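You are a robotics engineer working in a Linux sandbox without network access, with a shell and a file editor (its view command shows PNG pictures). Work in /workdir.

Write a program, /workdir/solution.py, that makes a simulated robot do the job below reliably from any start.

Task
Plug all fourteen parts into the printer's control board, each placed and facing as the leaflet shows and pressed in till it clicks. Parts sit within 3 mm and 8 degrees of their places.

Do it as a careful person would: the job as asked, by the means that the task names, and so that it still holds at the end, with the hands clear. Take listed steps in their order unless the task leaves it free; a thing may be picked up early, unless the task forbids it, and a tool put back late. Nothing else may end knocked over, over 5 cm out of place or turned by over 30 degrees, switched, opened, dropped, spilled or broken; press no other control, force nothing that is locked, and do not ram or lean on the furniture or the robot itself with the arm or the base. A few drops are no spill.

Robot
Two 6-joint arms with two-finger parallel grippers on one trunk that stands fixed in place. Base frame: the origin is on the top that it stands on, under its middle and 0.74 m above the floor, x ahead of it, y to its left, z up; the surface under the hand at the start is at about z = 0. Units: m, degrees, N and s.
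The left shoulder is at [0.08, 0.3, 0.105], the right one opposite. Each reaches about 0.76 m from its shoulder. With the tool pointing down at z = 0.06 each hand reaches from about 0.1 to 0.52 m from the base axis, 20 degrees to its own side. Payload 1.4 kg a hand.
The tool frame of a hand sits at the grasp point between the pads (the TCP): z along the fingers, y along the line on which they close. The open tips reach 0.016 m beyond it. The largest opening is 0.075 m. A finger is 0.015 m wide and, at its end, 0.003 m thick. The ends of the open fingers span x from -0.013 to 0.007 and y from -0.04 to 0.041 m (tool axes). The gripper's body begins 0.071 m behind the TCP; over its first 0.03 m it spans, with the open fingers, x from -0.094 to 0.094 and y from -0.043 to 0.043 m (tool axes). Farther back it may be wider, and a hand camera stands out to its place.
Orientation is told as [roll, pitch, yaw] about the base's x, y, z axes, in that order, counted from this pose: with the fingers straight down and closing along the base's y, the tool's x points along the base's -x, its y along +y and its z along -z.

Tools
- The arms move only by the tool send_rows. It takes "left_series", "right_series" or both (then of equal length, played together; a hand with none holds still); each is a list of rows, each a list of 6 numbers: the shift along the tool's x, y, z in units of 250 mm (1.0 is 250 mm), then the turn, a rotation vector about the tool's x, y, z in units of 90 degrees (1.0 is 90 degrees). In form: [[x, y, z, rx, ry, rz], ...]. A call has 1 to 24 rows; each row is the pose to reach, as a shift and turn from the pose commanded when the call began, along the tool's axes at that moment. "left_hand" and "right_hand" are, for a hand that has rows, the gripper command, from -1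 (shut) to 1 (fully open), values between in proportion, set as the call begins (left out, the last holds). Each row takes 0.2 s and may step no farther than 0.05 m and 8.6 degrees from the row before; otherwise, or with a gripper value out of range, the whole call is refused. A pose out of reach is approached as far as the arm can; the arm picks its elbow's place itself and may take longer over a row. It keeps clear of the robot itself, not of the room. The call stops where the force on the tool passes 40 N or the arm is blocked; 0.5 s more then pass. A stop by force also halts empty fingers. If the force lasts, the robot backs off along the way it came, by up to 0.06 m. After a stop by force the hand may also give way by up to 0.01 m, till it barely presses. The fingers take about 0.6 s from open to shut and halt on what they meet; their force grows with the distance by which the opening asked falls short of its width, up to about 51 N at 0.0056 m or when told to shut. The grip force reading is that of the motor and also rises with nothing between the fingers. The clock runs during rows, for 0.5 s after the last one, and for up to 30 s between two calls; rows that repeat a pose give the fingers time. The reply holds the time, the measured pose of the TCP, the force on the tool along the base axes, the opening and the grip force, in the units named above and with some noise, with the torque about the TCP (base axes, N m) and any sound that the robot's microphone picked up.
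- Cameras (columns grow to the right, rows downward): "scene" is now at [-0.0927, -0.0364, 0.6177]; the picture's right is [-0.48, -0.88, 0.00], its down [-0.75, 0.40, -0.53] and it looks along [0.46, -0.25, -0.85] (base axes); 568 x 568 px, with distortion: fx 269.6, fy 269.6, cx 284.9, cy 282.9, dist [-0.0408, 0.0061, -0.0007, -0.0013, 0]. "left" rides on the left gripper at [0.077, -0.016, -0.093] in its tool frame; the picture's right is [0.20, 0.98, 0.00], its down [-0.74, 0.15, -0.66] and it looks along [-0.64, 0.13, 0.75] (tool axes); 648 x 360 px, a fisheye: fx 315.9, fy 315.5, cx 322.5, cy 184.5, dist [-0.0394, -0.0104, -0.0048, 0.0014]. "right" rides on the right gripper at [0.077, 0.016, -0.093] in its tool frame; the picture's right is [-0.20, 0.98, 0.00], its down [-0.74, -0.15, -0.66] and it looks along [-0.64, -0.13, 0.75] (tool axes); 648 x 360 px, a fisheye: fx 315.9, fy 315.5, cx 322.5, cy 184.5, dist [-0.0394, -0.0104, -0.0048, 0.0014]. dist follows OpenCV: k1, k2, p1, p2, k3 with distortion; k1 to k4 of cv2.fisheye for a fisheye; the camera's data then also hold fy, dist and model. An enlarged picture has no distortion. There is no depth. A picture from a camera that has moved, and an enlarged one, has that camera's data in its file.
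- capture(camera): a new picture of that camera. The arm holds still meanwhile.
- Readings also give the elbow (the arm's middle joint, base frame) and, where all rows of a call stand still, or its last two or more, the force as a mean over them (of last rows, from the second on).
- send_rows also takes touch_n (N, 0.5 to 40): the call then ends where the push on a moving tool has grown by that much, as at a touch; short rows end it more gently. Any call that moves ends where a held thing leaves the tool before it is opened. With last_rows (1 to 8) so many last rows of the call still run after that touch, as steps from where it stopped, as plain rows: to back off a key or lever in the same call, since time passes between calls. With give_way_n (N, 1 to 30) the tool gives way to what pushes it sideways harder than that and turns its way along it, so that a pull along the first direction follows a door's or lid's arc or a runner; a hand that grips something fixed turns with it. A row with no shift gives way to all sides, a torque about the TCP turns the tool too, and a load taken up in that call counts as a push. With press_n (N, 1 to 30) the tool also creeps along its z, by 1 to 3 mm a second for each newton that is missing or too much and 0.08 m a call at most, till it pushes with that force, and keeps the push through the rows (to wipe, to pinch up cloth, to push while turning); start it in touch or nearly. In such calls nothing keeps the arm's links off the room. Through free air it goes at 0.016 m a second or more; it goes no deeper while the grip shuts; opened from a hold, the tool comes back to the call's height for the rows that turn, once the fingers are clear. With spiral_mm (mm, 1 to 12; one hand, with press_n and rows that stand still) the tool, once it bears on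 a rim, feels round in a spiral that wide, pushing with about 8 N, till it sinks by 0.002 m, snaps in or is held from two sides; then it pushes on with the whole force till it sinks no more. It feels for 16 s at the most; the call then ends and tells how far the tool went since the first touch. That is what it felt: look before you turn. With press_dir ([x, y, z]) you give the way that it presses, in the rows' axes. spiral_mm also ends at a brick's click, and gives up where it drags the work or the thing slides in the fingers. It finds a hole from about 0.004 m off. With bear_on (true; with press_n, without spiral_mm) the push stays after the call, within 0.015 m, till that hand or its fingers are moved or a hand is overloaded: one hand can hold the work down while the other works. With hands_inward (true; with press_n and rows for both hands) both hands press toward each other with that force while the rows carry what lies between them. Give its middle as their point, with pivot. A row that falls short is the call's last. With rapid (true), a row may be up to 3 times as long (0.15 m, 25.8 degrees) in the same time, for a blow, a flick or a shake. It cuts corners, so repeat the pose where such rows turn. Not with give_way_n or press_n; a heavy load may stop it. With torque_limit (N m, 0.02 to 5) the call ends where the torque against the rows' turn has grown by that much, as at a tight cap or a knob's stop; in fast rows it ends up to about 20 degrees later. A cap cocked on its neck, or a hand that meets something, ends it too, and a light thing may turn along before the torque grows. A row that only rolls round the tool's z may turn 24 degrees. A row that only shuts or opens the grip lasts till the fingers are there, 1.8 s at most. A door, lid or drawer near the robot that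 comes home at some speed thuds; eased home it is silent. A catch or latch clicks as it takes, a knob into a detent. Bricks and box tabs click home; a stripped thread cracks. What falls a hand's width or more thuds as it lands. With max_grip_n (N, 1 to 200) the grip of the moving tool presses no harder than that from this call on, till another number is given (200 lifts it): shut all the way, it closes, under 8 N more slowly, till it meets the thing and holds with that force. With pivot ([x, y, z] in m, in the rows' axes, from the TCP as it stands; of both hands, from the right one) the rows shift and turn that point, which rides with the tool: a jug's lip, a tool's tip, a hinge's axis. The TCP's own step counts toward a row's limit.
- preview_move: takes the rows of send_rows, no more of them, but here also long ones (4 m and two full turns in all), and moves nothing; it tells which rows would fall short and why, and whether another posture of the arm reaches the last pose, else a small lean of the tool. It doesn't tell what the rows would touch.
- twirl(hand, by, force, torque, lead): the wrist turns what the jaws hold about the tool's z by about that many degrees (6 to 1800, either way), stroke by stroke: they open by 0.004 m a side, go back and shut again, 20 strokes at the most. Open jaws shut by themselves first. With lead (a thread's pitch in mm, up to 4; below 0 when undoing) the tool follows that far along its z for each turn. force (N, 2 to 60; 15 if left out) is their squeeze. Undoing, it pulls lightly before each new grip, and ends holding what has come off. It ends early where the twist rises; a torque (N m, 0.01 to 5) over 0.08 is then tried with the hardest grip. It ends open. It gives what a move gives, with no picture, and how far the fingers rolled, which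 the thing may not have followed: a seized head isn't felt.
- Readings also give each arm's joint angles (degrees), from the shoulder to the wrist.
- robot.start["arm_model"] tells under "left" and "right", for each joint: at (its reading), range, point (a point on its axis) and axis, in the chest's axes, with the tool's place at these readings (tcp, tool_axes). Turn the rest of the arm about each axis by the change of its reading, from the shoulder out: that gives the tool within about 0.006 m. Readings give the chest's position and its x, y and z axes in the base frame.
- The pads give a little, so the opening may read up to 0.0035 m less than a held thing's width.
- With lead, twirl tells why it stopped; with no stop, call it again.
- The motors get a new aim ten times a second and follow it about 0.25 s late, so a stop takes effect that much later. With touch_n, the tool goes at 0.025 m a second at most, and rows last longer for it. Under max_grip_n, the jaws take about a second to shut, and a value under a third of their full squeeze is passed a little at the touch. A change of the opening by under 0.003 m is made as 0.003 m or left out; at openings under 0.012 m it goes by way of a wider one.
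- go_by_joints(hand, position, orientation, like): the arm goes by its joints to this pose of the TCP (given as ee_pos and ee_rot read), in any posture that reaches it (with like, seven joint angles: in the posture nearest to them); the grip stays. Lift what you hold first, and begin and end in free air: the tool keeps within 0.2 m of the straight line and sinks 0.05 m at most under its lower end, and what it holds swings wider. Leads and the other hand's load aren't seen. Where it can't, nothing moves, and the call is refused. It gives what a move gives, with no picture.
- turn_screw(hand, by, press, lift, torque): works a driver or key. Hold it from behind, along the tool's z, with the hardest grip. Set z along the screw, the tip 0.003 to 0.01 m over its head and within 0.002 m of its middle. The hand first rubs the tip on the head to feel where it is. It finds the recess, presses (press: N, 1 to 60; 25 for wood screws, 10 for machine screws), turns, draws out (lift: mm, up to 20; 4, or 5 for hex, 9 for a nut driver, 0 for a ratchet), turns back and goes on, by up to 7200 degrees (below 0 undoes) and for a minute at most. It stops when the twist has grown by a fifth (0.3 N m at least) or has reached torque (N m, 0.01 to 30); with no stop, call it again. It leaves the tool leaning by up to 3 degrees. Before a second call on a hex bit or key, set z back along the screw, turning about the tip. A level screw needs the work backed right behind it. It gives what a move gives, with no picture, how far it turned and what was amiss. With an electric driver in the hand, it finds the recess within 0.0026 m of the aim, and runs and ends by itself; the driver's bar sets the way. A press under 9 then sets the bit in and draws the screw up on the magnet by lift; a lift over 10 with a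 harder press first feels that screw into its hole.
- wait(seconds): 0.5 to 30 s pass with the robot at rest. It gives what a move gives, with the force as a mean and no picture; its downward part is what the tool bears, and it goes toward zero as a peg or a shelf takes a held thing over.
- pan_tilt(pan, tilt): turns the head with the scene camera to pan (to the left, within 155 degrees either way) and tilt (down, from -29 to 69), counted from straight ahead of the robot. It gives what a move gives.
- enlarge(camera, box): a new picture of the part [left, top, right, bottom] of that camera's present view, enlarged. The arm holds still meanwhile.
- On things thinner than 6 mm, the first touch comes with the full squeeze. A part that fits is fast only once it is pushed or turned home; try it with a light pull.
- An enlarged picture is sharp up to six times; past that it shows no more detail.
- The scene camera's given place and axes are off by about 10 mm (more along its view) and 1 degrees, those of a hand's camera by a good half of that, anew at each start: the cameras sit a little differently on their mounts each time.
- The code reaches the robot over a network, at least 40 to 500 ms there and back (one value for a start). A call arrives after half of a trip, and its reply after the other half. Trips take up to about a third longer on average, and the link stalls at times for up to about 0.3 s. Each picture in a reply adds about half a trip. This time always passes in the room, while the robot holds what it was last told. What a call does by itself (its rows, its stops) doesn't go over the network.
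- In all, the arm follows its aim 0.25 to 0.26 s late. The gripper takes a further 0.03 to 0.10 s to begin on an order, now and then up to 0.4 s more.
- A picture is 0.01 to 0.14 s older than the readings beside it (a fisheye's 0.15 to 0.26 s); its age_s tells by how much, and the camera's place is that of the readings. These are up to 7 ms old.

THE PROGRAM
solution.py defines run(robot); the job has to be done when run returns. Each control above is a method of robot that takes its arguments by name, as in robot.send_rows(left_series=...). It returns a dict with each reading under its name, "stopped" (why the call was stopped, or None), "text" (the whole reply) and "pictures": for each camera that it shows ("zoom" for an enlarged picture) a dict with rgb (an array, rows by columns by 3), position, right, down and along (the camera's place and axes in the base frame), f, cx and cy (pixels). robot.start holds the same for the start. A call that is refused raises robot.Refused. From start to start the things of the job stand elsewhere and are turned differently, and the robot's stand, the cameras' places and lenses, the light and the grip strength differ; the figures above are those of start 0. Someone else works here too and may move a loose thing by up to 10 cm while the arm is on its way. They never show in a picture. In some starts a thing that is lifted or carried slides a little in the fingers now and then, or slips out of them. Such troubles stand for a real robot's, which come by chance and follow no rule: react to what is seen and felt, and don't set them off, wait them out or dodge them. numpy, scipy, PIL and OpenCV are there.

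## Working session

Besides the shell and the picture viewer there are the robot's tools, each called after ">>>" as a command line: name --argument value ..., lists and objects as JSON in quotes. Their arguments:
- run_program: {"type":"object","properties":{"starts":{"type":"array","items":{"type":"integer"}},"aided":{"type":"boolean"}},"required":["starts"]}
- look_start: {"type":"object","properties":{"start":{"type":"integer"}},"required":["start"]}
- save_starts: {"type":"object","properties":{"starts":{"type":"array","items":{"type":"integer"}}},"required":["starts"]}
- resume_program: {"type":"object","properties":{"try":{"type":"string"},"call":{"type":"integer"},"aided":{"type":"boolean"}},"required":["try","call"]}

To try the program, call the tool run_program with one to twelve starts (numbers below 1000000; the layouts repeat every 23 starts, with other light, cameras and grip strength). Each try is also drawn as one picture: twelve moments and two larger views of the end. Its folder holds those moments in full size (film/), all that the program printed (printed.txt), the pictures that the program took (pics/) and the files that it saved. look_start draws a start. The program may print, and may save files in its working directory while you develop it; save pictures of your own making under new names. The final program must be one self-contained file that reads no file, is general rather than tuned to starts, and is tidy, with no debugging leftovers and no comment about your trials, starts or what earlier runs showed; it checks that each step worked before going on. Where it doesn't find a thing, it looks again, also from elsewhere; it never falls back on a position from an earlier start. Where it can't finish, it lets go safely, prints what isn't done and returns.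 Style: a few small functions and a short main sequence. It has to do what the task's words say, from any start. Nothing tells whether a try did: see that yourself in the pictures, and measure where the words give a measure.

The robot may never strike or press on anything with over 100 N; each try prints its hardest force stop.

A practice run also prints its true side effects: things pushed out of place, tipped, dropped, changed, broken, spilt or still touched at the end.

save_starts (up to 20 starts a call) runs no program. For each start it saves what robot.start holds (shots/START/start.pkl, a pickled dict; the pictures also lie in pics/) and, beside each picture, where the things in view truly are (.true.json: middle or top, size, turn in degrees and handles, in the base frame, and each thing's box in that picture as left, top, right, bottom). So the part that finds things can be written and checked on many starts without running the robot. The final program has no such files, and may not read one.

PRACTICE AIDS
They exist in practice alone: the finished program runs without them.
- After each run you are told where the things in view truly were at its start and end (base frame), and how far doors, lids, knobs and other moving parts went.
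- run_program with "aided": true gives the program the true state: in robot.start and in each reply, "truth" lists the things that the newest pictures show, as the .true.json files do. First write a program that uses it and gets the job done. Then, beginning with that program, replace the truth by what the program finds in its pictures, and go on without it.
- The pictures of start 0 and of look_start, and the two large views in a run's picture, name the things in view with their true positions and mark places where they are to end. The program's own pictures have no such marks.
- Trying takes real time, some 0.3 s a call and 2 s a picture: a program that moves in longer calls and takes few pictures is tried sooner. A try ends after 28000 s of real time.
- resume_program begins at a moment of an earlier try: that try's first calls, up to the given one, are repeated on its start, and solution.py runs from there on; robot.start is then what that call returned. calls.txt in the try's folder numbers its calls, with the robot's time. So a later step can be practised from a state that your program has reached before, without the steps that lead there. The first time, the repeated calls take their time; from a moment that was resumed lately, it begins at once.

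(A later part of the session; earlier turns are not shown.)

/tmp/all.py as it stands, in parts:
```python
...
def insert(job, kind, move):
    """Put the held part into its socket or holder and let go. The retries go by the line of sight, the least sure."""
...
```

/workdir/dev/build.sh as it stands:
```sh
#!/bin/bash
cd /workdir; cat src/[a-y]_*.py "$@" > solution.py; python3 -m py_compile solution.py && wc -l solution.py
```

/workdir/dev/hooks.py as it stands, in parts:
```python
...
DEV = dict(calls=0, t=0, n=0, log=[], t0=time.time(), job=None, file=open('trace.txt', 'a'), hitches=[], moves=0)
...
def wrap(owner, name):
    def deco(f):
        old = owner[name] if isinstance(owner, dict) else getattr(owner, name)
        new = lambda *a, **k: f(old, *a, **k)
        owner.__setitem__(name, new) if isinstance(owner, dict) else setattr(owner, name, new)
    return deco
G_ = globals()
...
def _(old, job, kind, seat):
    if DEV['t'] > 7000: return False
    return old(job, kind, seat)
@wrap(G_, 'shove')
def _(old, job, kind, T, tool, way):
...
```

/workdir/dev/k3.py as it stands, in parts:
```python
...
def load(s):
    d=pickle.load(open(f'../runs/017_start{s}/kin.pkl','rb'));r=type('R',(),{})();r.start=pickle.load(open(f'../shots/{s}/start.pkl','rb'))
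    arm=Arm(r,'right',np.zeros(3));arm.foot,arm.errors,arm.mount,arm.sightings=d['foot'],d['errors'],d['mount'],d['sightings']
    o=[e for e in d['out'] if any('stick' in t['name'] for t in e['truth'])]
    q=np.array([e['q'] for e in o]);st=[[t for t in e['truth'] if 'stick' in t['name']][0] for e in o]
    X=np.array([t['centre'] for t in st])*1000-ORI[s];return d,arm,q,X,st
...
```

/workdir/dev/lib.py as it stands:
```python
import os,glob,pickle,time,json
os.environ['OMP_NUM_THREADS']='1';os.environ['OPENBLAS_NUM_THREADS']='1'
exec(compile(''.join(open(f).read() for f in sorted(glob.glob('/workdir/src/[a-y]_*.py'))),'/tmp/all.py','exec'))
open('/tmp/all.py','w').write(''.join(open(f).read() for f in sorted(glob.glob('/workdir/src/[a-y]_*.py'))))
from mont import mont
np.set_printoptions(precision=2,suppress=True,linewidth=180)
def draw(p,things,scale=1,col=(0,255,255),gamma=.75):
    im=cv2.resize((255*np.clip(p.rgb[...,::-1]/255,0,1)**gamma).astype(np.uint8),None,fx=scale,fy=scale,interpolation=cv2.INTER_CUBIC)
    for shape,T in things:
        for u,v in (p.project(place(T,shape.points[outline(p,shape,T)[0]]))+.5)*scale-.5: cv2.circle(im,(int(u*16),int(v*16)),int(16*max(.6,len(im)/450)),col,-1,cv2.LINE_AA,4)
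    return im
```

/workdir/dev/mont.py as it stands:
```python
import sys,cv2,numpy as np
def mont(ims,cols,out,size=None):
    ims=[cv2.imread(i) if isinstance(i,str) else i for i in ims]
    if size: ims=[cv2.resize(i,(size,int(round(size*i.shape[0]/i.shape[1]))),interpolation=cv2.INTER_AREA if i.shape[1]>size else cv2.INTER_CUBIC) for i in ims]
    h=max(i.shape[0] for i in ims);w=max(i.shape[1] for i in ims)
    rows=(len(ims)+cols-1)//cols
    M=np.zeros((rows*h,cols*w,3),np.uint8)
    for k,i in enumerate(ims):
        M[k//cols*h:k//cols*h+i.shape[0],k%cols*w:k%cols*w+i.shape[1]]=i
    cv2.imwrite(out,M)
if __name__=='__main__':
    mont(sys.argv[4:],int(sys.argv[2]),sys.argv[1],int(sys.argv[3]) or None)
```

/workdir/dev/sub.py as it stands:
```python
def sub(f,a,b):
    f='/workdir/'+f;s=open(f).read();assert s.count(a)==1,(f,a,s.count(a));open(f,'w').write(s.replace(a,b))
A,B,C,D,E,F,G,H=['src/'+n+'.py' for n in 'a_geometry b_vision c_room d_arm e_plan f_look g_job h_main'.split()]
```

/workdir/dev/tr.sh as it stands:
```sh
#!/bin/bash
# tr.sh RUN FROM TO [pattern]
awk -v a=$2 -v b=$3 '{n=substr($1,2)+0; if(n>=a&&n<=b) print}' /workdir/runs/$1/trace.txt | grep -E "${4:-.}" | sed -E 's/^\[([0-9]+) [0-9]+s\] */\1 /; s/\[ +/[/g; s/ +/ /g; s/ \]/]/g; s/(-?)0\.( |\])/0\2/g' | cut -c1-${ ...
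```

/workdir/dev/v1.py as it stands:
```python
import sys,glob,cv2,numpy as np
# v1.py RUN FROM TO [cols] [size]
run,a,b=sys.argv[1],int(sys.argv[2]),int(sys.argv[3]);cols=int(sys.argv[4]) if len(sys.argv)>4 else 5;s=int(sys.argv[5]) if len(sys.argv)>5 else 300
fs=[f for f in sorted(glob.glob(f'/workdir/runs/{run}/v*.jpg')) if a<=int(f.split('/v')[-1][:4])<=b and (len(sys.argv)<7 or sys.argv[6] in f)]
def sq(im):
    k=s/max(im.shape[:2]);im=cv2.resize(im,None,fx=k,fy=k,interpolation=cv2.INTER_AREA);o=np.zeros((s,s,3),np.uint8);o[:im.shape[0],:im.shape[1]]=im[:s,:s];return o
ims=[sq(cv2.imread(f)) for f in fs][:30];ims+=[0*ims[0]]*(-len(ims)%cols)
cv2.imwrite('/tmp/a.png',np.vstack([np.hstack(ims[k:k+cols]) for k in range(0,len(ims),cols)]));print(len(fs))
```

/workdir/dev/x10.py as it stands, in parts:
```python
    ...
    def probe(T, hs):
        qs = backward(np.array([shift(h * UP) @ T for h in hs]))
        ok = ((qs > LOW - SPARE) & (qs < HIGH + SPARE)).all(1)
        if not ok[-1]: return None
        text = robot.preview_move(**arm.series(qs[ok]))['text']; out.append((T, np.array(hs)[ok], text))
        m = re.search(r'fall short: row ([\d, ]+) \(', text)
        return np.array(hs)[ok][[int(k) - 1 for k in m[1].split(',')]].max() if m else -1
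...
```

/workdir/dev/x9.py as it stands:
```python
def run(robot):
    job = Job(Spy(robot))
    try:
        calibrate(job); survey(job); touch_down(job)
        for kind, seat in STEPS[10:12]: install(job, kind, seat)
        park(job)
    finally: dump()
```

```bash
cd /workdir/dev; cat > /tmp/q.py <<'EOF'
import sys; sys.path.insert(0,'/workdir/dev')
from lib import *
P=pickle.load(open('/workdir/runs/027_start1/probe.pkl','rb'))
for at in dict.fromkeys(p[0] for p in P):
    f=[p for p in P if p[0]==at and 'meet' not in p[4]]
    print(at, Counter(tuple((np.array(at)+p[2][:2,3]).round().astype(int).tolist()) for p in f).most_common(40)[:8])
    for p in f[:4]: print('   ',(np.array(at)+p[2][:2,3]).round(),np.degrees(p[3][1]).round(),np.degrees(p[3][2]).round())
EOF
python3 /tmp/q.py; cd ..; W=220 dev/tr.sh 026_start6 290 610 | grep -v -E "not free|case \[|gather" | head -60
```

```text
(112, -248) [((112, -158), 4), ((112, -198), 4), ((125, -296), 4), ((112, -108), 3), ((76, -113), 3), ((89, -161), 3), ((99, -200), 3), ((135, -335), 3)]
    [ 112. -108.] [ 23.   4.  50.  73.  15. -72.] [ 52.  18.  31.  69.  30. -46.]
    [ 112. -108.] [ 34.   4.  50.  74.  12. -76.] [ 58.  22.  26.  74.  26. -55.]
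    [ 112. -108.] [ 30.   8.  49.  73.  12. -61.] [ 55.  24.  26.  73.  26. -40.]
    [  76. -113.] [ 32.   5.  49.  74.  11. -76.] [ 62.  17.  32.  70.  28. -50.]
(144, -253) [((144, -303), 25), ((144, -203), 24), ((144, -163), 18), ((144, -113), 16), ((144, -343), 10), ((144, -393), 6)]
    [ 144. -113.] [ 25. -13.  54.  67.   8. -66.] [ 55.   6.  36.  60.  16. -37.]
    [ 144. -113.] [ 39. -16.  56.  69.   3. -82.] [ 64.   9.  33.  65.  11. -58.]
    [ 144. -113.] [ 32. -14.  55.  68.   6. -74.] [ 59.   8.  34.  63.  14. -48.]
    [ 144. -113.] [ 14. -17.  55.  69.  14. -79.] [ 51.  -2.  42.  55.  22. -42.]
(113, -232) [((100, -184), 7), ((126, -280), 7), ((90, -145), 6), ((77, -97), 5), ((136, -319), 5), ((113, -142), 4), ((68, -154), 4), ((113, -182), 4)]
    [113. -92.] [ 27.   5.  49.  73.  17. -68.] [ 53.  20.  28.  69.  31. -44.]
    [113. -92.] [ 37.   6.  48.  74.  14. -73.] [ 59.  24.  23.  74.  26. -54.]
    [113. -92.] [ 33.  10.  47.  73.  14. -58.] [ 56.  26.  23.  74.  27. -38.]
    [ 77. -97.] [ 27.   6.  48.  73.  17. -69.] [ 58.  15.  34.  65.  33. -39.]
(146, -361) [((146, -411), 13), ((146, -311), 13), ((146, -451), 10), ((146, -271), 9), ((146, -501), 8), ((146, -221), 5)]
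    [ 146. -501.] [-49. -15.  56.  69.  -1.  86.] [-69.  11.  30.  67.  -8.  68.]
    [ 146. -501.] [-36. -12.  53.  67.  -7.  71.] [-60.  10.  31.  63. -14.  46.]
    [ 146. -501.] [-29. -11.  53.  66. -10.  63.] [-56.   8.  33.  60. -17.  35.]
    [ 146. -501.] [-52.  -9.  54.  67.   1.  66.] [-69.  17.  26.  69.  -5.  50.]
(124, -407) [((99, -450), 7), ((60, -471), 7), ((81, -432), 7), ((46, -452), 7), ((54, -528), 6), ((79, -485), 6), ((89, -442), 6), ((25, -506), 6)]
    [ 124. -547.] [-35. -11.  52.  68.   4. -80.] [ -59.   12.   29.   68.   -5. -104.]
    [ 124. -547.] [-43. -14.  53.  65. -18.  66.] [-64.   9.  31.  56. -21.  43.]
    [  88. -542.] [-68. -10.  52.  68.  -3.  82.] [-85.  16.  24.  68.  -8.  67.]
    [  88. -542.] [-47. -11.  51.  67. -15.  77.] [-73.   8.  32.  59. -21.  51.]
312 look terminal block odds 1141 per 2.4 at [-125. 210.1 7.1] moved [-1. -0.4 -6.5] up [0.0, 1.0, 0.0] turned 167 rested [-0.2 0.4 -1.7] lead 102 in 4
317 plan 5s right LAY x lean 0 0 pad [0 -1.1 9.3] width 22.0 open 36.0 to [-142.6 309. 7.1] q [50 -11. 50 54. -3. 73.]
323 fingers 0 -> 21.0 miss [-0.7 -1. 0.2] shift [1.1 0.8 0.2] F [0.2, 2.2, 1.2]
330 fingers 36 -> 36.0 miss [-0.5 -1.3 2.] shift [0 0.8 -0.1] F [-0.8, -1.8, 1.4]
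340 look terminal block odds 1195 per 2.4 at [-145. 297.5 7.1] moved [0 -2.5 0] up [0.0, 1.0, -0.0] turned 2 rested [0.3 -0.2 -1.2] lead 188 in 2
347 plan 6s right LAY x lean 5 5 pad [0 -1.1 9.4] width 22.0 open 36.0 to [-142.6 309. 7.1] q [75. 18. 20 60 -2. -1.]
353 fingers 0 -> 21.0 miss [-0.7 -1.8 1.3] shift [0.1 0 0.1] F [0.6, -0.8, 0.3]
360 fingers 36 -> 36.0 miss [0.4 -1.8 2.] shift [1.9 -0.1 0.4] F [-0.5, -3.5, -0.6]
370 look terminal block odds 1153 per 2.3 at [-144.8 297.7 7.1] moved [0.2 -2.3 0] up [0.0, 1.0, -0.0] turned 1 rested [0.4 -0.2 -1.9] lead 209 in 2
377 plan 5s right LAY z lean 15 15 pad [-3.2 -0.3 9.3] width 18.6 open 32.6 to [-60.3 288.1 15.1] q [58. 9. 34. 54. 12. 71.]
383 fingers 0 -> 18.0 miss [-0.6 -1.7 1.5] shift [0.4 0.8 0.2] F [0.6, 0.1, -0.2]
390 fingers 33 -> 33.0 miss [-2.4 -1.6 1.5] shift [-2. -2.9 0.5] F [-1.1, -1.8, 1.2]
399 look terminal block odds 1219 per 2.6 at [-67.5 278.2 15.1] moved [-2.5 -1.8 0] up [0.0, 1.0, -0.0] turned 0 rested [0.5 0.2 -1.] lead 114 in 2
401 plan 3s right UP x lean 45 40 pad [0 0.6 10] width 22.0 open 36.0 to [-45.3 260.3 8.5] q [58. -25. 67. 5. -1. -3.]
407 fingers 0 -> 21.2 miss [-1.4 -3.1 2.6] shift [1.7 3.4 2.5] F [0.2, -2.3, 1.3]
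414 fingers 36 -> 36.0 miss [-0.4 -0.3 3.2] shift [0.3 0.5 -0.7] F [0.7, -2.4, 0.5]
424 look terminal block odds 1054 per 2.2 at [-46.8 261.1 17.3] moved [-2.2 1.5 -0.5] up [-0.0, 0.0, 1.0] turned 5 rested [0.1 0.2 -0.4] lead 488 in 2
425 plan 2s right PLUG y lean 0 0 pad [-3. -0.1 16.3] width 14.2 open 28.2 to [-46.2 71.8 23.5] q [52. 13. 21. 59. -3. 5.]
431 fingers 0 -> 13.0 miss [-0.5 0.1 0.3] shift [0.3 0 0.1] F [1.0, 0.9, 0.7]
436 in hand [-0.8 -0.5 -1.7 0.2 0 0] odds 381 per 1.0
441 settled in 4 [0.6 1.4 0.1]
442 dip miss [1.4 1.2 2.]
444 wiggle 2.5 [1.3 1. 7.8] -> [1.1 1.3 7.6] turn [0.3 -0.9 0.4]
445 wiggle 3.5 [1.1 1.3 7.6] -> [1.6 0.9 7.5] turn [0.4 -1.1 0.6]
446 wiggle 4.5 [1.6 0.9 7.5] -> [2.6 1.1 7.6] turn [0.4 -1.2 0.4]
453 press held z [7.6 7.4 6.9 5.8 4.3 4.2 4. 7.6] xy [2.6 1.1] [-0.7 1.8] F 35 open 13.0 clicks 0 None
456 in hand [-0.8 -0.5 -1.7 -0.1 0.2 -0.2] odds 390 per 1.0
458 settled in 1 [-0.2 -0.2 -1.2]
459 dip miss [1.4 0.5 1.8]
461 wiggle 2.5 [1.4 0.6 8.] -> [1.2 0.3 7.8] turn [0 -0.9 0.5]
462 wiggle 3.5 [1.2 0.3 7.8] -> [2.5 1.1 7.7] turn [0.3 -1.2 0.5]
463 wiggle 4.5 [2.5 1.1 7.7] -> [4.8 1.4 7.5] turn [0.6 -1.8 0.3]
467 in hand [-0.7 -0.4 -1.5 -0.3 1.8 -0.5] odds 362 per 1.0
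472 settled in 4 [0.7 -0.7 0.8]
473 dip miss [1. -0.2 1.2]
475 wiggle 2.5 [0.9 0.1 7.] -> [0.6 0 7.] turn [0 -0.5 0]
476 wiggle 3.5 [0.6 0 7.] -> [0.6 -0.2 7.] turn [0 -0.5 0.1]
477 wiggle 4.5 [0.6 -0.2 7.] -> [0.5 -0.5 7.] turn [0.3 -0.5 0.2]
484 press held z [7. 6. 5.4 5.2 3.5 3.4 3.3 7.] xy [0.5 -0.5] [-2.4 0.5] F 33 open 13.0 clicks 0 None
486 HITCH the part doesn't go in
492 fingers 28 -> 28.0 miss [0.4 0.9 2.5] shift [0.1 -0.1 0] F [0.2, 0.8, 0.3]
509 look terminal block odds 1033 per 2.3 at [-43.4 262.1 17.3] moved [3.5 1. 0] up [0.0, 0.0, 1.0] turned 1 rested [1.3 0.3 -2.2] lead 300 in 2
510 plan 2s right PLUG x lean 5 5 pad [0 -2.4 17.5] width 22.0 open 36.0 to [-46.1 72. 23.5] q [64. 9. 27. 59. -7. -73.]
516 fingers 0 -> 20.8 miss [-0.1 1.4 -1.2] shift [0.1 -0.1 0.1] F [-0.3, -1.7, 0.1]
521 in hand [-1.8 -0.4 -2.3 -0.1 1.9 -0.5] odds 676 per 1.5
526 settled in 4 [-0.3 0.8 0.2]
527 dip miss [-0.7 0.3 -2.7]
531 text: ['heard: snap']
532 press held z [2.3 1.9 1.6 0.5 1.] xy [-0.6 -0.2] [0.9 -0.7] F 16 open 20.8 clicks 1 None
533 fingers 36 -> 35.8 miss [-0.6 -0.2 2.3] shift [-0.1 0 0] F [-0.1, 0.5, 0.2]
538 shows terminal block True [759. 466. 315. 707.]
538 ===== terminal block 2
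606 HITCH the fingers can't get at the part
```

```bash
cd /workdir; cat > dev/st4.py <<'EOF'
import glob,re,sys,collections
S=collections.defaultdict(list)
for f in sorted(sum((glob.glob(f'/workdir/runs/{r}*/trace.txt') for r in sys.argv[1:]),[])):
    kind=None;cur=None
    for l in open(f):
        m=re.search(r'===== (.*) \d+$',l)
        if m: kind=m[1].split()[-1];cur=None
        m=re.search(r'plan \d+s \w+ (\w+) (\w) lean',l)
        if m:
            cur=None
            if m[1]=='PLUG': cur=dict(run=f.split('/')[-2],call=l.split()[0][1:],dips=0,wig=0,click=False);S[kind,m[2]].append(cur)
        if cur:
            if 'dip miss' in l: cur['dips']+=1
            if 'wiggle' in l: cur['wig']+=1
            if 'heard: snap' in l: cur['click']=True
            if 'fingers' in l and cur['dips']: cur=None
for k,v in sorted(S.items()):
    v=[c for c in v if c['dips']]
    print(k,len(v),'direct',sum(c['click'] and c['dips']==1 and not c['wig'] for c in v),'wiggled',sum(c['click'] and c['dips']==1 and c['wig']>0 for c in v),'retry',sum(c['click'] and c['dips']>1 for c in v),'no click',sum(not c['click'] for c in v),[c['run'][1:].replace('_start','/')+'@'+c['call'] for c in v if c['dips']>1 or not c['click']])
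EOF
python3 dev/st4.py 019 021 023 025 026; cd dev; python3 v1.py 026_start6 430 525 2 640 hand
```

```text
('block', 'x') 5 direct 4 wiggled 1 retry 0 no click 0 []
('block', 'y') 22 direct 15 wiggled 2 retry 4 no click 1 ['25/12@1168', '25/12@1365', '25/16@1297', '25/8@1143', '26/6@425']
('card', 'y') 12 direct 1 wiggled 11 retry 0 no click 0 []
('driver', 'x') 57 direct 47 wiggled 4 retry 1 no click 5 ['21/10@140', '21/10@207', '21/11@741', '21/16@195', '25/16@207', '25/8@197']
('driver', 'y') 7 direct 6 wiggled 0 retry 0 no click 1 ['21/11@817']
('fan', 'x') 12 direct 8 wiggled 4 retry 0 no click 0 []
('fan', 'y') 0 direct 0 wiggled 0 retry 0 no click 0 []
('fuse', 'x') 7 direct 0 wiggled 5 retry 2 no click 0 ['21/10@780', '25/16@896']
('fuse', 'y') 29 direct 0 wiggled 29 retry 0 no click 0 []
('relay', 'x') 10 direct 0 wiggled 10 retry 0 no click 0 []
('relay', 'y') 2 direct 0 wiggled 2 retry 0 no click 0 []
('stick', 'x') 11 direct 9 wiggled 1 retry 1 no click 0 ['25/6@6553']
('stick', 'y') 1 direct 0 wiggled 1 retry 0 no click 0 []
4
```

View /tmp/a.png

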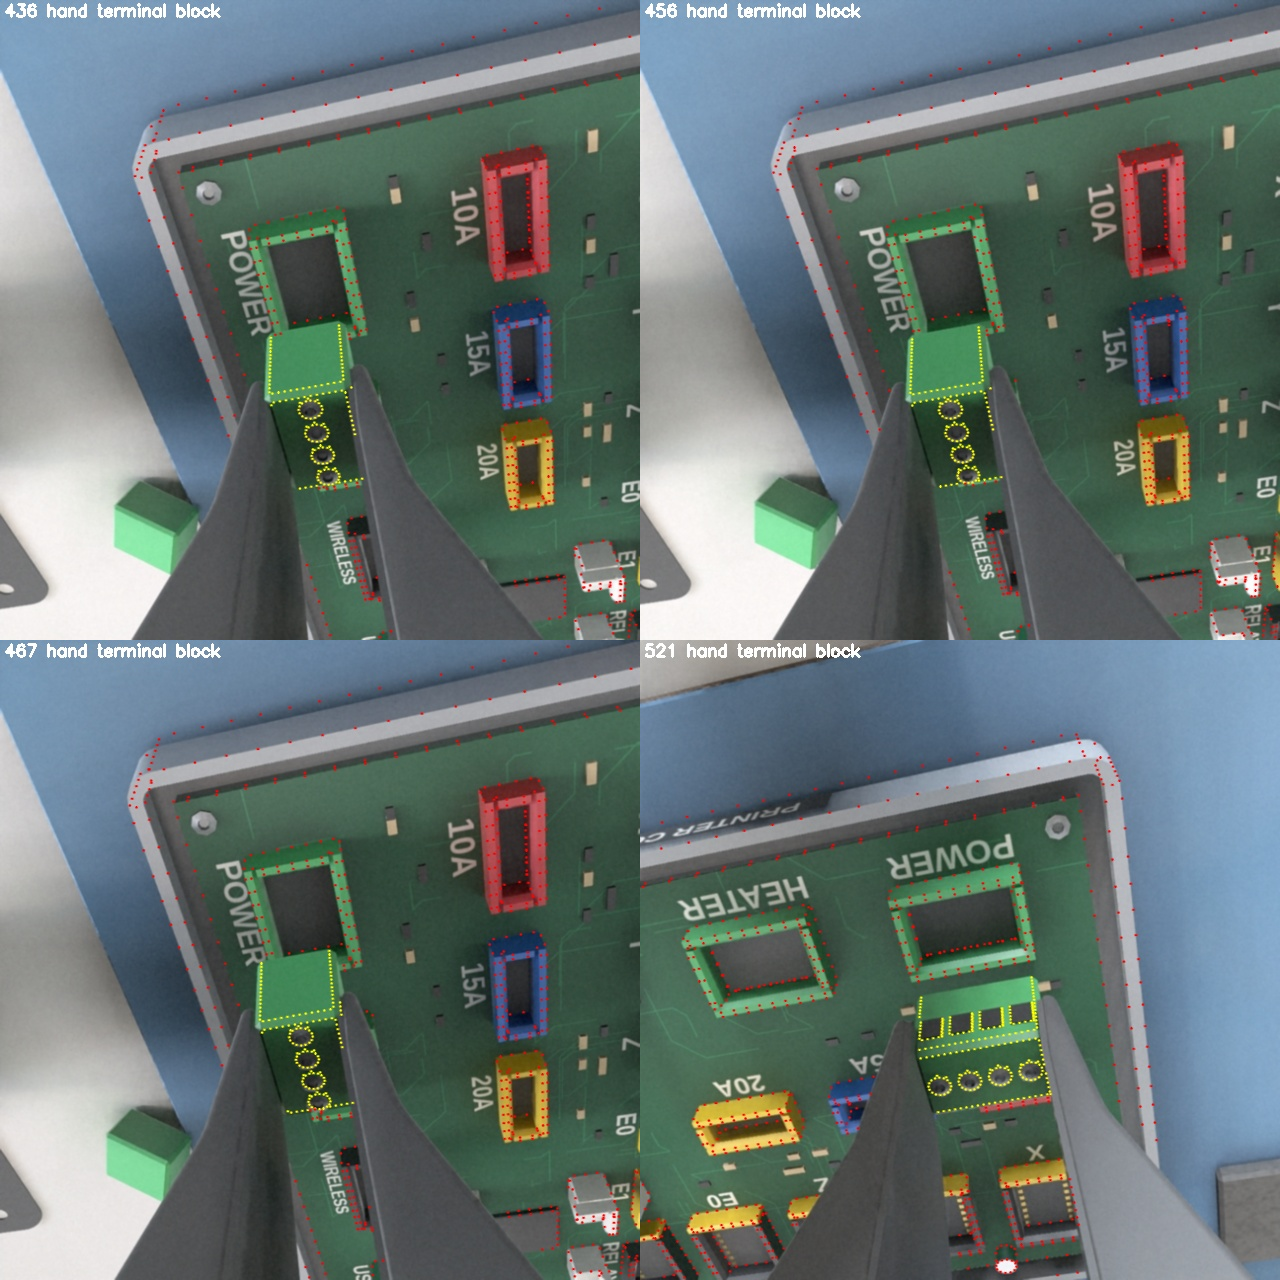

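```bash
cd /workdir; for a in "025_start12 1168" "025_start12 1365" "025_start16 1297" "025_start8 1143" "025_start16 896" "025_start6 6553" "025_start16 207" "025_start8 197"; do set -- $a; echo "--- $a"; W=130 dev/tr.sh $1 $2 $(($2+48)) | grep -E "PLUG|in hand|settled|dip|wiggle|press|snap|HITCH" | sed -E 's/ turn .*//; s/ odds .*//; s/plan .s right//; s/ open [0-9.]+//' | head -15; done
```

```text
--- 025_start12 1168
1168  PLUG y lean 0 0 pad [-3. -0.1 16.3] width 14.2 to [-45.8 72.3 23.5] q [55. 11. 23. 56. 0 -36.]
1178 in hand [-0.8 0.2 -1.4 0 0.5 0]
1183 settled in 4 [0.3 -0.2 0.1]
1184 dip miss [1.4 -0.3 1.8]
1186 wiggle 2.5 [1.1 -0.3 7.7] -> [0.6 -0.2 6.4]
1187 wiggle 3.5 [0.6 -0.2 6.4] -> [2.2 -0.2 6.8]
1188 wiggle 4.5 [2.2 -0.2 6.8] -> [3.2 0.1 7.5]
1192 in hand [-0.7 0.2 -1.4 -0.1 1.3 0]
1194 settled in 1 [0.3 0 1.]
1195 dip miss [1.2 0 2.1]
1197 wiggle 2.5 [0.9 0 7.9] -> [0.3 -0.5 7.1]
1198 wiggle 3.5 [0.3 -0.5 7.1] -> [1.5 -0.3 7.5]
1199 wiggle 4.5 [1.5 -0.3 7.5] -> [4.8 -0.3 7.6]
1203 in hand [-0.6 0.2 -1.4 -0.1 2. 0.2]
1207 settled in 3 [0.5 0.2 0.5]
--- 025_start12 1365
1365  PLUG y lean 0 0 pad [-3. -0.1 16.3] width 14.2 to [-45.9 25.8 23.5] q [47. 12. 22. 57. 0 18.]
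1375 in hand [-0.6 0.1 -1. -0.6 0.5 0.2]
1377 settled in 1 [0.4 -0.2 0.2]
1378 dip miss [1.2 -0.9 1.5]
1380 wiggle 2.5 [0.9 -0.6 7.3] -> [0.8 -0.7 7.2]
1381 wiggle 3.5 [0.8 -0.7 7.2] -> [1.1 -0.6 7.1]
1382 wiggle 4.5 [1.1 -0.6 7.1] -> [3.2 0.4 7.3]
1386 in hand [-0.6 0.1 -1.1 -0.1 0.3 0.1]
1389 settled in 2 [-0.3 -0.2 0.1]
1390 dip miss [-0.9 -1.8 -3.7]
1395 text: ['heard: snap']
1396 press held z [2.1 1.4 1.1 0.6 -1. 1.] xy [-0.5 -1.1] [-1.8 -2.8] F 20 clicks 1 None
1408  PLUG y lean 0 0 pad [-3. 0 17.] width 6.0 to [-45.4 -21.9 23.5] q [-51. 16. 15. 58. -1. 40]
--- 025_start16 1297
1297  PLUG y lean 0 0 pad [0 -0.1 16.3] width 14.2 to [-46.7 27.3 23.5] q [-47. 4. 30 58. -1. 74.]
1307 in hand [0.4 0.5 0.2 0.3 1.1 -0.3]
1310 settled in 2 [0.5 0.1 -0.4]
1311 dip miss [1.2 0.5 1.6]
1313 wiggle 2.5 [1. 0.5 7.6] -> [0.6 1.2 7.6]
1314 wiggle 3.5 [0.6 1.2 7.6] -> [1.1 0.7 7.5]
1315 wiggle 4.5 [1.1 0.7 7.5] -> [0.8 0.5 7.5]
1322 press held z [7.5 7.3 7.1 6.8 4.1 2.9 2. 6.5] xy [0.8 0.5] [-2.5 -0.9] F 32 clicks 0 None
1325 in hand [0.3 0.4 0 -0.7 -2.3 -0.2]
1327 settled in 1 [0.4 -0.1 0.5]
1328 dip miss [0.7 -0.7 -2.7]
1332 text: ['heard: snap']
1333 press held z [2.3 1.6 1.2 0.2 1.] xy [1.5 -0.1] [-0.2 1.6] F 16 clicks 1 None
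--- 025_start8 1143
1143  PLUG y lean 0 0 pad [-3. -0.1 16.3] width 14.2 to [-46.8 25.9 23.5] q [47. 11. 24. 56. 1. 19.]
1153 in hand [-1.2 0 -1.8 0 1.8 -0.3]
1157 settled in 3 [0 -0.2 0.3]
1158 dip miss [0.9 -0.7 1.7]
1160 wiggle 2.5 [0.6 -0.3 7.4] -> [0.6 -1.3 7.3]
1161 wiggle 3.5 [0.6 -1.3 7.3] -> [0.8 -1. 7.3]
1162 wiggle 4.5 [0.8 -1. 7.3] -> [0.5 -1.3 7.3]
1169 press held z [7.3 7.2 6.1 5.6 3.9 3.7 1.4 5.4] xy [0.5 -1.3] [-2.2 1.] F 29 clicks 0 None
1172 in hand [0.9 -0.2 0.6 -0.9 -2. 0.8]
1176 settled in 3 [-0.2 -0.4 0.4]
1177 dip miss [-0.8 -0.1 -1.6]
1179 wiggle 2.5 [-0.4 0.2 3.9] -> [-0.5 -0.5 3.5]
1180 wiggle 3.5 [-0.5 -0.5 3.5] -> [-0.3 -0.3 3.7]
1181 wiggle 4.5 [-0.3 -0.3 3.7] -> [0.5 1.6 2.7]
1184 text: ['heard: snap']
--- 025_start16 896
896  PLUG x lean 5 5 pad [0 3.6 16.2] width 19.0 to [-2.9 79.1 23.5] q [51. 48. -35. 76. -3. 52.]
905 in hand [-0.4 0.6 0 -0.2 -1. 0.2]
910 settled in 4 [0.5 -0.3 -0.6]
911 dip miss [0.7 0.3 2.3]
913 wiggle 2.5 [1. 0 8.4] -> [0.8 0.1 8.1]
914 wiggle 3.5 [0.8 0.1 8.1] -> [1.6 -0.3 8.3]
915 wiggle 4.5 [1.6 -0.3 8.3] -> [1.1 0.2 8.3]
922 press held z [8.3 8.1 7.8 7.4 6.5 2.5 2.2 8.1] xy [1.1 0.2] [-0.8 -1.6] F 31 clicks 0 None
925 in hand [-0.4 0.5 -0.2 0.1 -1.3 -0.2]
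929 settled in 3 [0.1 -0.5 -0.2]
930 dip miss [0 0.4 2.4]
932 wiggle 2.5 [0.2 0.4 7.9] -> [0.6 -0.3 6.9]
933 wiggle 3.5 [0.6 -0.3 6.9] -> [0.8 -0.6 6.7]
934 wiggle 4.5 [0.8 -0.6 6.7] -> [0.7 -0.6 6.6]
938 text: ['heard: snap']
--- 025_start6 6553
6553  PLUG x lean 0 0 pad [0 0 20] width 18.0 to [-45.8 -72.5 23.5] q [-45. 10 24. 60 -3. -47.]
6562 in hand [-0.8 -0.2 -0.9 -0.2 9.3 0]
6567 settled in 4 [0.4 -0.3 0.1]
6568 dip miss [1.5 -0.5 2.2]
6570 wiggle 2.5 [1.4 -0.3 11.] -> [1.8 0.1 10.9]
6571 wiggle 3.5 [1.8 0.1 10.9] -> [1.2 -0.6 10.7]
6572 wiggle 4.5 [1.2 -0.6 10.7] -> [2.1 0 10.8]
6579 press held z [10.8 10.6 9.6 7. 6.7 6.5 6.3 10.9] xy [2.1 0] [0.8 2.8] F 37 clicks 0 None
6582 in hand [-0.8 -0.2 -1. -0.6 9. 0]
6586 settled in 3 [-0.1 -0.2 1.2]
6587 dip miss [0.7 0.6 -0.2]
6589 wiggle 2.5 [0.2 0.4 7.] -> [0.2 0.3 5.8]
6592 text: ['heard: snap']
6593 press held z [5.8 5.5 3.8 0.2 0.8] xy [0.2 0.3] [1. 1.6] F 16 clicks 1 None
--- 025_start16 207
207  PLUG x lean 0 0 pad [0 -3. 17.] width 14.8 to [42.2 46.1 23.5] q [-46. 5. 31. 57. -1. 74.]
217 in hand [1.6 0 0.3 -0.1 1.5 0.5]
222 settled in 4 [-3. -0.7 -1.6]
223 dip miss [-2.4 -1.4 -0.6]
225 wiggle 2.5 [-2.5 -1. 4.5] -> [-2.2 -1.4 4.2]
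226 wiggle 3.5 [-2.2 -1.4 4.2] -> [-5. -2.2 3.9]
227 wiggle 4.5 [-5. -2.2 3.9] -> [-9.7 -1.1 3.9]
231 in hand [1.7 0 0.2 -0.2 1.4 0.5]
236 settled in 4 [-2.6 -0.6 -0.9]
237 dip miss [-2.6 -0.2 -0.5]
239 wiggle 2.5 [-2.5 0 4.7] -> [-2.5 -0.3 4.3]
240 wiggle 3.5 [-2.5 -0.3 4.3] -> [-7.3 -1.9 4.1]
241 wiggle 4.5 [-7.3 -1.9 4.1] -> [-8.8 -1.3 4.]
245 in hand [1.6 0 0.2 -0.1 1.8 0.5]
250 settled in 4 [0.3 0.2 -0.6]
--- 025_start8 197
197  PLUG x lean 0 0 pad [0 -3. 17.] width 14.8 to [42.2 46.2 23.5] q [-64. 18. 13. 58. 0 -2.]
208 in hand [0.3 0 -0.5 0.1 1. 0]
212 settled in 3 [-0.5 0.3 -0.4]
213 dip miss [-0.9 -0.2 -1.4]
221 press held z [1.8 0.2 -0.7 -1.2 -1.5 -2.4 -4.1 -0.1] xy [0 -0.3] [-2.8 -0.3] F 27 clicks 0 None
236 text: ['heard: snap']
237 press TOP z [1.2 0.7 0.2 -0.9 0.2] xy [-2.3 0.7] [-1.8 0.6] F 16 clicks 1 None
```

```bash
cd /workdir; cat > dev/st5.py <<'EOF'
import glob,re,sys,collections,numpy as np
np.set_printoptions(precision=2,suppress=True,linewidth=200)
S=collections.defaultdict(list);num=lambda s:[float(x) for x in s.split()]
for f in sorted(sum((glob.glob(f'/workdir/runs/{r}*/trace.txt') for r in sys.argv[1:]),[])):
    kind=None;cur=None
    for l in open(f):
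        m=re.search(r'===== (.*) \d+$',l)
        if m: kind=m[1].split()[-1];cur=None
        m=re.search(r'plan \d+s \w+ (\w+) (\w) lean',l)
        if m: cur=(kind,m[2]) if m[1]=='PLUG' else None;n=0
        if cur:
            m=re.search(r'settled in \d \[(.*?)\]',l)
            if m: st=num(m[1]);n+=1
            m=re.search(r'dip miss \[(.*?)\]',l)
            if m: dip=num(m[1])
            m=re.search(r'press held z \[(.*?)\] xy \[(.*?)\] .* clicks (\d)',l)
            if m and m[3]=='1' and n==1: S[cur].append(st[:2]+dip+num(m[2])+num(m[1])[:1])
for k,v in sorted(S.items()):
    v=np.array(v);print(k,len(v),'settle, dip, before press: mean',v.mean(0),'sd',v.std(0))
print(np.array(S['block','y']))
EOF
python3 dev/st5.py 019 021 023 025 026
```

```text
Traceback (most recent call last):
  File "/workdir/dev/st5.py", line 17, in <module>
    if m and m[3]=='1' and n==1: S[cur].append(st[:2]+dip+num(m[2])+num(m[1])[:1])
                                                      ^^^
NameError: name 'dip' is not defined. Did you mean: 'dir'?
```

```bash
cd /workdir; python3 dev/st5.py 021 023 025 026
```

```text
('block', 'x') 5 settle, dip, before press: mean [-0.04 -0.02  0.06 -0.04 -1.72  0.62 -0.36  1.58] sd [0.27 0.44 0.5  0.17 1.14 0.75 0.26 0.55]
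('block', 'y') 17 settle, dip, before press: mean [-0.15  0.09 -0.41  0.02 -2.84 -0.01  0.29  1.87] sd [0.67 0.47 0.56 0.75 1.67 0.64 0.88 0.64]
('card', 'y') 12 settle, dip, before press: mean [-0.17 -0.07 -0.1   0.03 -1.74 -0.19 -0.14  3.07] sd [0.22 0.25 0.62 0.59 0.6  0.7  0.78 0.4 ]
('driver', 'x') 51 settle, dip, before press: mean [ 0.03  0.05 -0.35  0.03 -2.17 -0.05  0.02  1.22] sd [0.56 0.4  0.64 0.39 1.27 0.51 0.41 0.63]
('driver', 'y') 6 settle, dip, before press: mean [-0.13  0.12  0.27  0.25 -2.8   0.78  0.25  1.07] sd [0.15 0.33 0.73 0.43 0.95 0.6  0.46 0.35]
('fan', 'x') 12 settle, dip, before press: mean [ 0.11  0.04 -0.81  0.03 -2.22 -0.22 -0.08  1.87] sd [0.39 0.24 0.41 0.3  0.94 0.36 0.23 0.26]
('fuse', 'x') 5 settle, dip, before press: mean [ 0.1   0.3   0.3  -0.08 -0.34  0.2  -0.04  4.76] sd [0.75 0.41 0.46 0.38 0.48 0.41 0.29 0.63]
('fuse', 'y') 29 settle, dip, before press: mean [-0.04  0.04  0.15  0.16 -0.78 -0.03  0.45  4.11] sd [0.53 0.37 0.67 0.53 0.73 0.72 0.55 0.73]
('relay', 'x') 10 settle, dip, before press: mean [ 0.3  -0.02  0.13 -0.18  0.09  0.19 -0.26  4.41] sd [0.64 0.35 0.85 0.51 0.46 0.51 0.5  0.49]
('relay', 'y') 2 settle, dip, before press: mean [-0.4  -0.15 -0.45 -0.45 -0.4  -0.25 -0.2   4.2 ] sd [0.2  0.25 0.45 0.05 0.1  0.15 0.8  0.3 ]
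('stick', 'x') 10 settle, dip, before press: mean [ 0.07  0.15 -0.16 -0.13 -1.88  0.04 -0.1   5.86] sd [0.3  0.42 0.45 0.26 0.38 0.34 0.28 0.24]
('stick', 'y') 1 settle, dip, before press: mean [ 0.3 -0.4 -0.1 -0.1 -1.4 -0.8  0.7  5. ] sd [0. 0. 0. 0. 0. 0. 0. 0.]
[[-0.4  0.3 -0.8  1.7 -4.4 -0.2  1.6  1.7]
 [ 0.   0.5 -1.5 -1.7 -4.1 -0.8 -2.   1.4]
 [-0.  -0.4  0.2 -0.6 -3.8  0.5 -0.3  0.8]
 [-0.   1.  -1.   0.5 -3.6 -0.9  0.9  2.5]
 [-0.1  0.5  0.4  0.  -2.8  1.   0.1  2.1]
 [ 0.4 -0.2  0.3 -0.5  0.3 -1.   1.1  1.7]
 [ 0.3 -0.4  0.1 -0.6 -3.5  0.7  0.   1.4]
 [-0.1 -0.4 -0.1 -0.7 -4.1  0.3 -1.   0.7]
 [ 0.7  0.7  0.4  0.2 -1.6  0.2  0.5  2.5]
 [-2.  -0.8 -0.9  0.4 -3.7  0.1  0.7  2.4]
 [-0.2 -0.  -0.7 -0.3 -3.2 -0.3 -0.1  2.4]
 [ 0.1  0.6 -0.7  0.3 -3.4 -0.4  0.1  2.5]
 [ 0.1 -0.2 -0.9  0.6 -3.9 -0.6  1.3  1.8]
 [-1.7 -0.3 -0.9 -0.1  0.9  1.4  0.9  1.1]
 [ 0.3  0.2 -0.5  1.  -2.8 -0.2  1.1  2.8]
 [ 0.1  0.1 -0.3 -0.3 -4.7  0.2 -0.4  1.4]
 [-0.1  0.3 -0.1  0.4  0.1 -0.1  0.5  2.6]]
```

```bash
cd /workdir; cat > /tmp/q.py <<'EOF'
import glob,re,collections
D=dict(driver=6,relay=7,fuse=7,fan=5.5,block=7,card=7,stick=10);S=collections.defaultdict(list)
for f in sorted(sum((glob.glob(f'/workdir/runs/{r}*/trace.txt') for r in ('019','021','023','025','026')),[])):
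    for l in open(f):
        m=re.search(r'===== (.*) \d+$',l)
        if m: kind=m[1].split()[-1]
        m=re.search(r'press held z \[ *(\S+) .* clicks (\d)',l)
        if m and float(m[1])>D[kind]-1.6: S[kind].append((round(float(m[1])-D[kind],1),int(m[2])))
for k,v in S.items(): print(k,sorted(v))
EOF
python3 /tmp/q.py
```

```text
relay [(-0.9, 1)]
fuse [(-1.5, 1), (-1.4, 1), (-1.2, 1), (-0.4, 1), (1.3, 0)]
block [(0.0, 0), (0.3, 0), (0.4, 0), (0.5, 0), (0.6, 0)]
card [(-1.5, 0), (-1.4, 0), (-1.2, 0)]
stick [(0.8, 0)]
```

```bash
cd /workdir; python3 - <<'EOF'
import sys; sys.path.insert(0,'/workdir/dev')
from sub import *
sub('dev/hooks.py','''    if DEV['t'] > 7000: return False
    return old(job, kind, seat)
''','''    if DEV['t'] > 6000 or sum("can't get" in h for h in DEV['hitches']) > 5: return False
    return old(job, kind, seat)
@wrap(G_, 'find')
def _(old, job, *a):
    return None if sum("can't get" in h for h in DEV['hitches']) > 5 else old(job, *a)
''')
EOF
dev/build.sh dev/hooks.py dev/x9.py
```

```text
1827 solution.py
```

>>> run_program --starts '[1,3,15,6]'

```text
start 1: the program ran to its end; ended at 590 s after 724 calls; force stops 0; side effects: none; picture: runs/028_start1/film.png
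truly, at the start (base frame, m): stepper driver middle [0.288, -0.04, 0.016], turned 102.0 degrees; stepper driver middle [0.3, -0.095, 0.018], turned -168.0 degrees; stepper driver middle [0.237, -0.153, 0.016], turned 165.0 degrees; stepper driver middle [0.241, -0.482, 0.016], turned 24.0 degrees; stepper driver middle [0.271, -0.156, 0.02], turned 99.0 degrees; red blade fuse middle [0.43, -0.168, 0.011], turned -112.0 degrees; blue blade fuse middle [0.374, -0.085, 0.011], turned -145.0 degrees; yellow blade fuse middle [0.404, -0.324, 0.011], turned 43.0 degrees; terminal block middle [0.112, -0.248, 0.007], turned 86.0 degrees; terminal block middle [0.211, -0.074, 0.015], turned -122.0 degrees; heater relay middle [0.279, -0.559, 0.016], turned -125.0 degrees; wireless card middle [0.268, -0.52, 0.027], turned -90.0 degrees; firmware stick middle [0.213, -0.52, 0.031], turned -90.0 degrees; board fan middle [0.268, -0.605, 0.02], turned -90.0 degrees; drop off tray middle [0.458, 0.27, 0.03], turned -90.0 degrees; electronics board middle [0.298, -0.35, 0.01], turned -90.0 degrees
truly, at the end (base frame, m): stepper driver middle [0.288, -0.04, 0.016], turned 102.0 degrees; stepper driver middle [0.3, -0.095, 0.018], turned -168.0 degrees; stepper driver middle [0.237, -0.153, 0.016], turned 165.0 degrees; stepper driver middle [0.241, -0.482, 0.016], turned 24.0 degrees; stepper driver middle [0.271, -0.156, 0.02], turned 99.0 degrees; red blade fuse middle [0.43, -0.168, 0.011], turned -112.0 degrees; blue blade fuse middle [0.374, -0.085, 0.011], turned -145.0 degrees; yellow blade fuse middle [0.404, -0.324, 0.011], turned 43.0 degrees; terminal block middle [0.112, -0.248, 0.007], turned 86.0 degrees; terminal block middle [0.211, -0.278, 0.033],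 turned -90.0 degrees; heater relay middle [0.279, -0.559, 0.016], turned -125.0 degrees; wireless card middle [0.268, -0.52, 0.027], turned -90.0 degrees; firmware stick middle [0.213, -0.52, 0.031], turned -90.0 degrees; board fan middle [0.268, -0.605, 0.02], turned -90.0 degrees; drop off tray middle [0.458, 0.27, 0.03], turned -90.0 degrees; control board case middle [0.258, -0.35, 0.023], turned -90.0 degrees
term3+(147:fingers can't get ;224:part isn't there) term0 FAILED(364:fingers can't get ;453:fingers can't get ;542:fingers can't get ;631:fingers can't get ) | sim 420 real 732 s

start 3: the program ran to its end; ended at 531 s after 282 calls; force stops 0; side effects: none; picture: runs/028_start3/film.png
truly, at the start (base frame, m): stepper driver middle [0.179, 0.155, 0.016], turned 116.0 degrees; stepper driver middle [0.389, 0.143, 0.016], turned -101.0 degrees; stepper driver middle [0.406, -0.09, 0.016], turned -141.0 degrees; stepper driver middle [0.42, 0.021, 0.016], turned 60.0 degrees; stepper driver middle [0.373, -0.151, 0.016], turned -140.0 degrees; red blade fuse middle [0.361, -0.068, 0.011], turned -12.0 degrees; blue blade fuse middle [0.301, 0.136, 0.011], turned -167.0 degrees; yellow blade fuse middle [0.28, -0.022, 0.011], turned -18.0 degrees; terminal block middle [0.118, -0.187, 0.007], turned 36.0 degrees; terminal block middle [0.144, -0.253, 0.007], turned 18.0 degrees; heater relay middle [0.372, -0.289, 0.016], turned -47.0 degrees; wireless card middle [0.268, -0.32, 0.027], turned -90.0 degrees; firmware stick middle [0.213, -0.32, 0.031], turned -90.0 degrees; board fan middle [0.268, -0.405, 0.02], turned -90.0 degrees; site model leaflet middle [0.572, -0.375, 0.133], turned -90.0 degrees; drop off tray middle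 [0.458, 0.47, 0.03], turned -90.0 degrees
truly, at the end (base frame, m): stepper driver middle [0.179, 0.155, 0.016], turned 116.0 degrees; stepper driver middle [0.389, 0.143, 0.016], turned -101.0 degrees; stepper driver middle [0.406, -0.09, 0.016], turned -141.0 degrees; stepper driver middle [0.42, 0.021, 0.016], turned 60.0 degrees; stepper driver middle [0.373, -0.151, 0.016], turned -140.0 degrees; red blade fuse middle [0.361, -0.068, 0.011], turned -12.0 degrees; blue blade fuse middle [0.301, 0.136, 0.011], turned -167.0 degrees; yellow blade fuse middle [0.28, -0.022, 0.011], turned -18.0 degrees; terminal block middle [0.211, -0.078, 0.033], turned -90.0 degrees; terminal block middle [0.144, -0.253, 0.007], turned 18.0 degrees; heater relay middle [0.372, -0.289, 0.016], turned -46.0 degrees; wireless card middle [0.268, -0.32, 0.027], turned -90.0 degrees; firmware stick middle [0.213, -0.32, 0.031], turned -90.0 degrees; board fan middle [0.268, -0.405, 0.02], turned -90.0 degrees; drop off tray middle [0.458, 0.47, 0.03], turned -90.0 degrees; control board leaflet middle [0.567, 0.066, 0.133], turned -89.0 degrees
term3+ term0 FAILED(178:fingers can't get ;198:fingers can't get ;218:fingers can't get ;238:fingers can't get ) | sim 341 real 608 s

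start 15: the program ran to its end; ended at 780 s after 1355 calls; force stops 0; side effects: none; picture: runs/028_start15/film.png
truly, at the start (base frame, m): stepper driver middle [0.357, -0.059, 0.02], turned -8.0 degrees; stepper driver middle [0.208, -0.061, 0.016], turned 42.0 degrees; stepper driver middle [0.409, -0.23, 0.016], turned -2.0 degrees; stepper driver middle [0.365, -0.289, 0.016], turned -1.0 degrees; stepper driver middle [0.406, -0.502, 0.016], turned 175.0 degrees; red blade fuse middle [0.374, -0.137, 0.011], turned 149.0 degrees; blue blade fuse middle [0.293, -0.013, 0.007], turned 96.0 degrees; yellow blade fuse middle [0.295, -0.203, 0.011], turned -41.0 degrees; terminal block middle [0.14, -0.159, 0.01], turned -115.0 degrees; terminal block middle [0.113, -0.232, 0.007], turned -128.0 degrees; heater relay middle [0.423, -0.427, 0.016], turned -56.0 degrees; wireless card middle [0.268, -0.52, 0.027], turned -90.0 degrees; firmware stick middle [0.213, -0.52, 0.031], turned -90.0 degrees; board fan middle [0.268, -0.605, 0.02], turned -90.0 degrees; drop off tray middle [0.458, 0.27, 0.03], turned -90.0 degrees; electronics board middle [0.298, -0.35, 0.01], turned -90.0 degrees
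truly, at the end (base frame, m): stepper driver middle [0.357, -0.059, 0.02], turned -8.0 degrees; stepper driver middle [0.208, -0.061, 0.016], turned 42.0 degrees; stepper driver middle [0.409, -0.23, 0.016], turned -2.0 degrees; stepper driver middle [0.365, -0.289, 0.016], turned -1.0 degrees; stepper driver middle [0.406, -0.502, 0.016], turned 175.0 degrees; red blade fuse middle [0.374, -0.137, 0.011], turned 149.0 degrees; blue blade fuse middle [0.293, -0.013, 0.007], turned 95.0 degrees; yellow blade fuse middle [0.295, -0.203, 0.011], turned -40.0 degrees; terminal block middle [0.211, -0.278, 0.033], turned -90.0 degrees; terminal block middle [0.113, -0.232, 0.007], turned -128.0 degrees; heater relay middle [0.423, -0.427, 0.016], turned -56.0 degrees; wireless card middle [0.268, -0.52, 0.027], turned -90.0 degrees; firmware stick middle [0.213, -0.52, 0.031], turned -90.0 degrees; board fan middle [0.268, -0.605, 0.02], turned -90.0 degrees; drop off tray middle [0.458, 0.27, 0.03], turned -90.0 degrees; control board case middle [0.258, -0.35, 0.023], turned -90.0 degrees
term3S+(89:arm fell short) term0 FAILED(383:fingers can't get ;577:fingers can't get ;769:fingers can't get ;963:fingers can't get ) | sim 412 real 955 s

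start 6: the program ran to its end; ended at 1327 s after 584 calls; force stops 0; side effects: none; picture: runs/028_start6/film.png
truly, at the start (base frame, m): stepper driver middle [0.338, -0.094, 0.022], turned -71.0 degrees; stepper driver middle [0.248, -0.007, 0.008], turned -23.0 degrees; stepper driver middle [0.4, -0.286, 0.016], turned -155.0 degrees; stepper driver middle [0.325, -0.13, 0.022], turned 80.0 degrees; stepper driver middle [0.362, -0.408, 0.016], turned -120.0 degrees; red blade fuse middle [0.408, -0.176, 0.011], turned 156.0 degrees; blue blade fuse middle [0.395, -0.105, 0.011], turned 93.0 degrees; yellow blade fuse middle [0.403, -0.342, 0.011], turned -120.0 degrees; terminal block middle [0.134, -0.14, 0.007], turned -116.0 degrees; heater relay middle [0.361, -0.538, 0.016], turned -118.0 degrees; wireless card middle [0.268, -0.52, 0.027], turned -90.0 degrees; firmware stick middle [0.213, -0.52, 0.031], turned -90.0 degrees; board fan middle [0.268, -0.605, 0.02], turned -90.0 degrees; drop off tray middle [0.458, 0.27, 0.03], turned -90.0 degrees; electronics board middle [0.298, -0.35, 0.01], turned -90.0 degrees; control board case middle [0.258, -0.35, 0.023], turned -90.0 degrees
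truly, at the end (base frame, m): stepper driver middle [0.338, -0.094, 0.022], turned -71.0 degrees; stepper driver middle [0.248, -0.007, 0.008], turned -23.0 degrees; stepper driver middle [0.4, -0.286, 0.016], turned -155.0 degrees; stepper driver middle [0.325, -0.13, 0.022], turned 80.0 degrees; stepper driver middle [0.362, -0.408, 0.016], turned -120.0 degrees; red blade fuse middle [0.408, -0.176, 0.011], turned 156.0 degrees; blue blade fuse middle [0.395, -0.105, 0.011], turned 93.0 degrees; yellow blade fuse middle [0.403, -0.342, 0.011], turned -120.0 degrees; terminal block middle [0.211, -0.324, 0.033], turned -90.0 degrees; terminal block middle [0.211, -0.278, 0.033], turned -91.0 degrees; heater relay middle [0.361, -0.538, 0.016], turned -118.0 degrees; wireless card middle [0.268, -0.52, 0.027], turned -90.0 degrees; firmware stick middle [0.213, -0.52, 0.031], turned -90.0 degrees; board fan middle [0.268, -0.605, 0.02], turned -90.0 degrees; drop off tray middle [0.458, 0.27, 0.03], turned -90.0 degrees; control board case middle [0.258, -0.35, 0.023], turned -90.0 degrees
term6S-+(91:part isn't there;106:part isn't there;287:part doesn't go in) term4-+(427:fingers didn't get) | sim 1326 real 1158 s
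```

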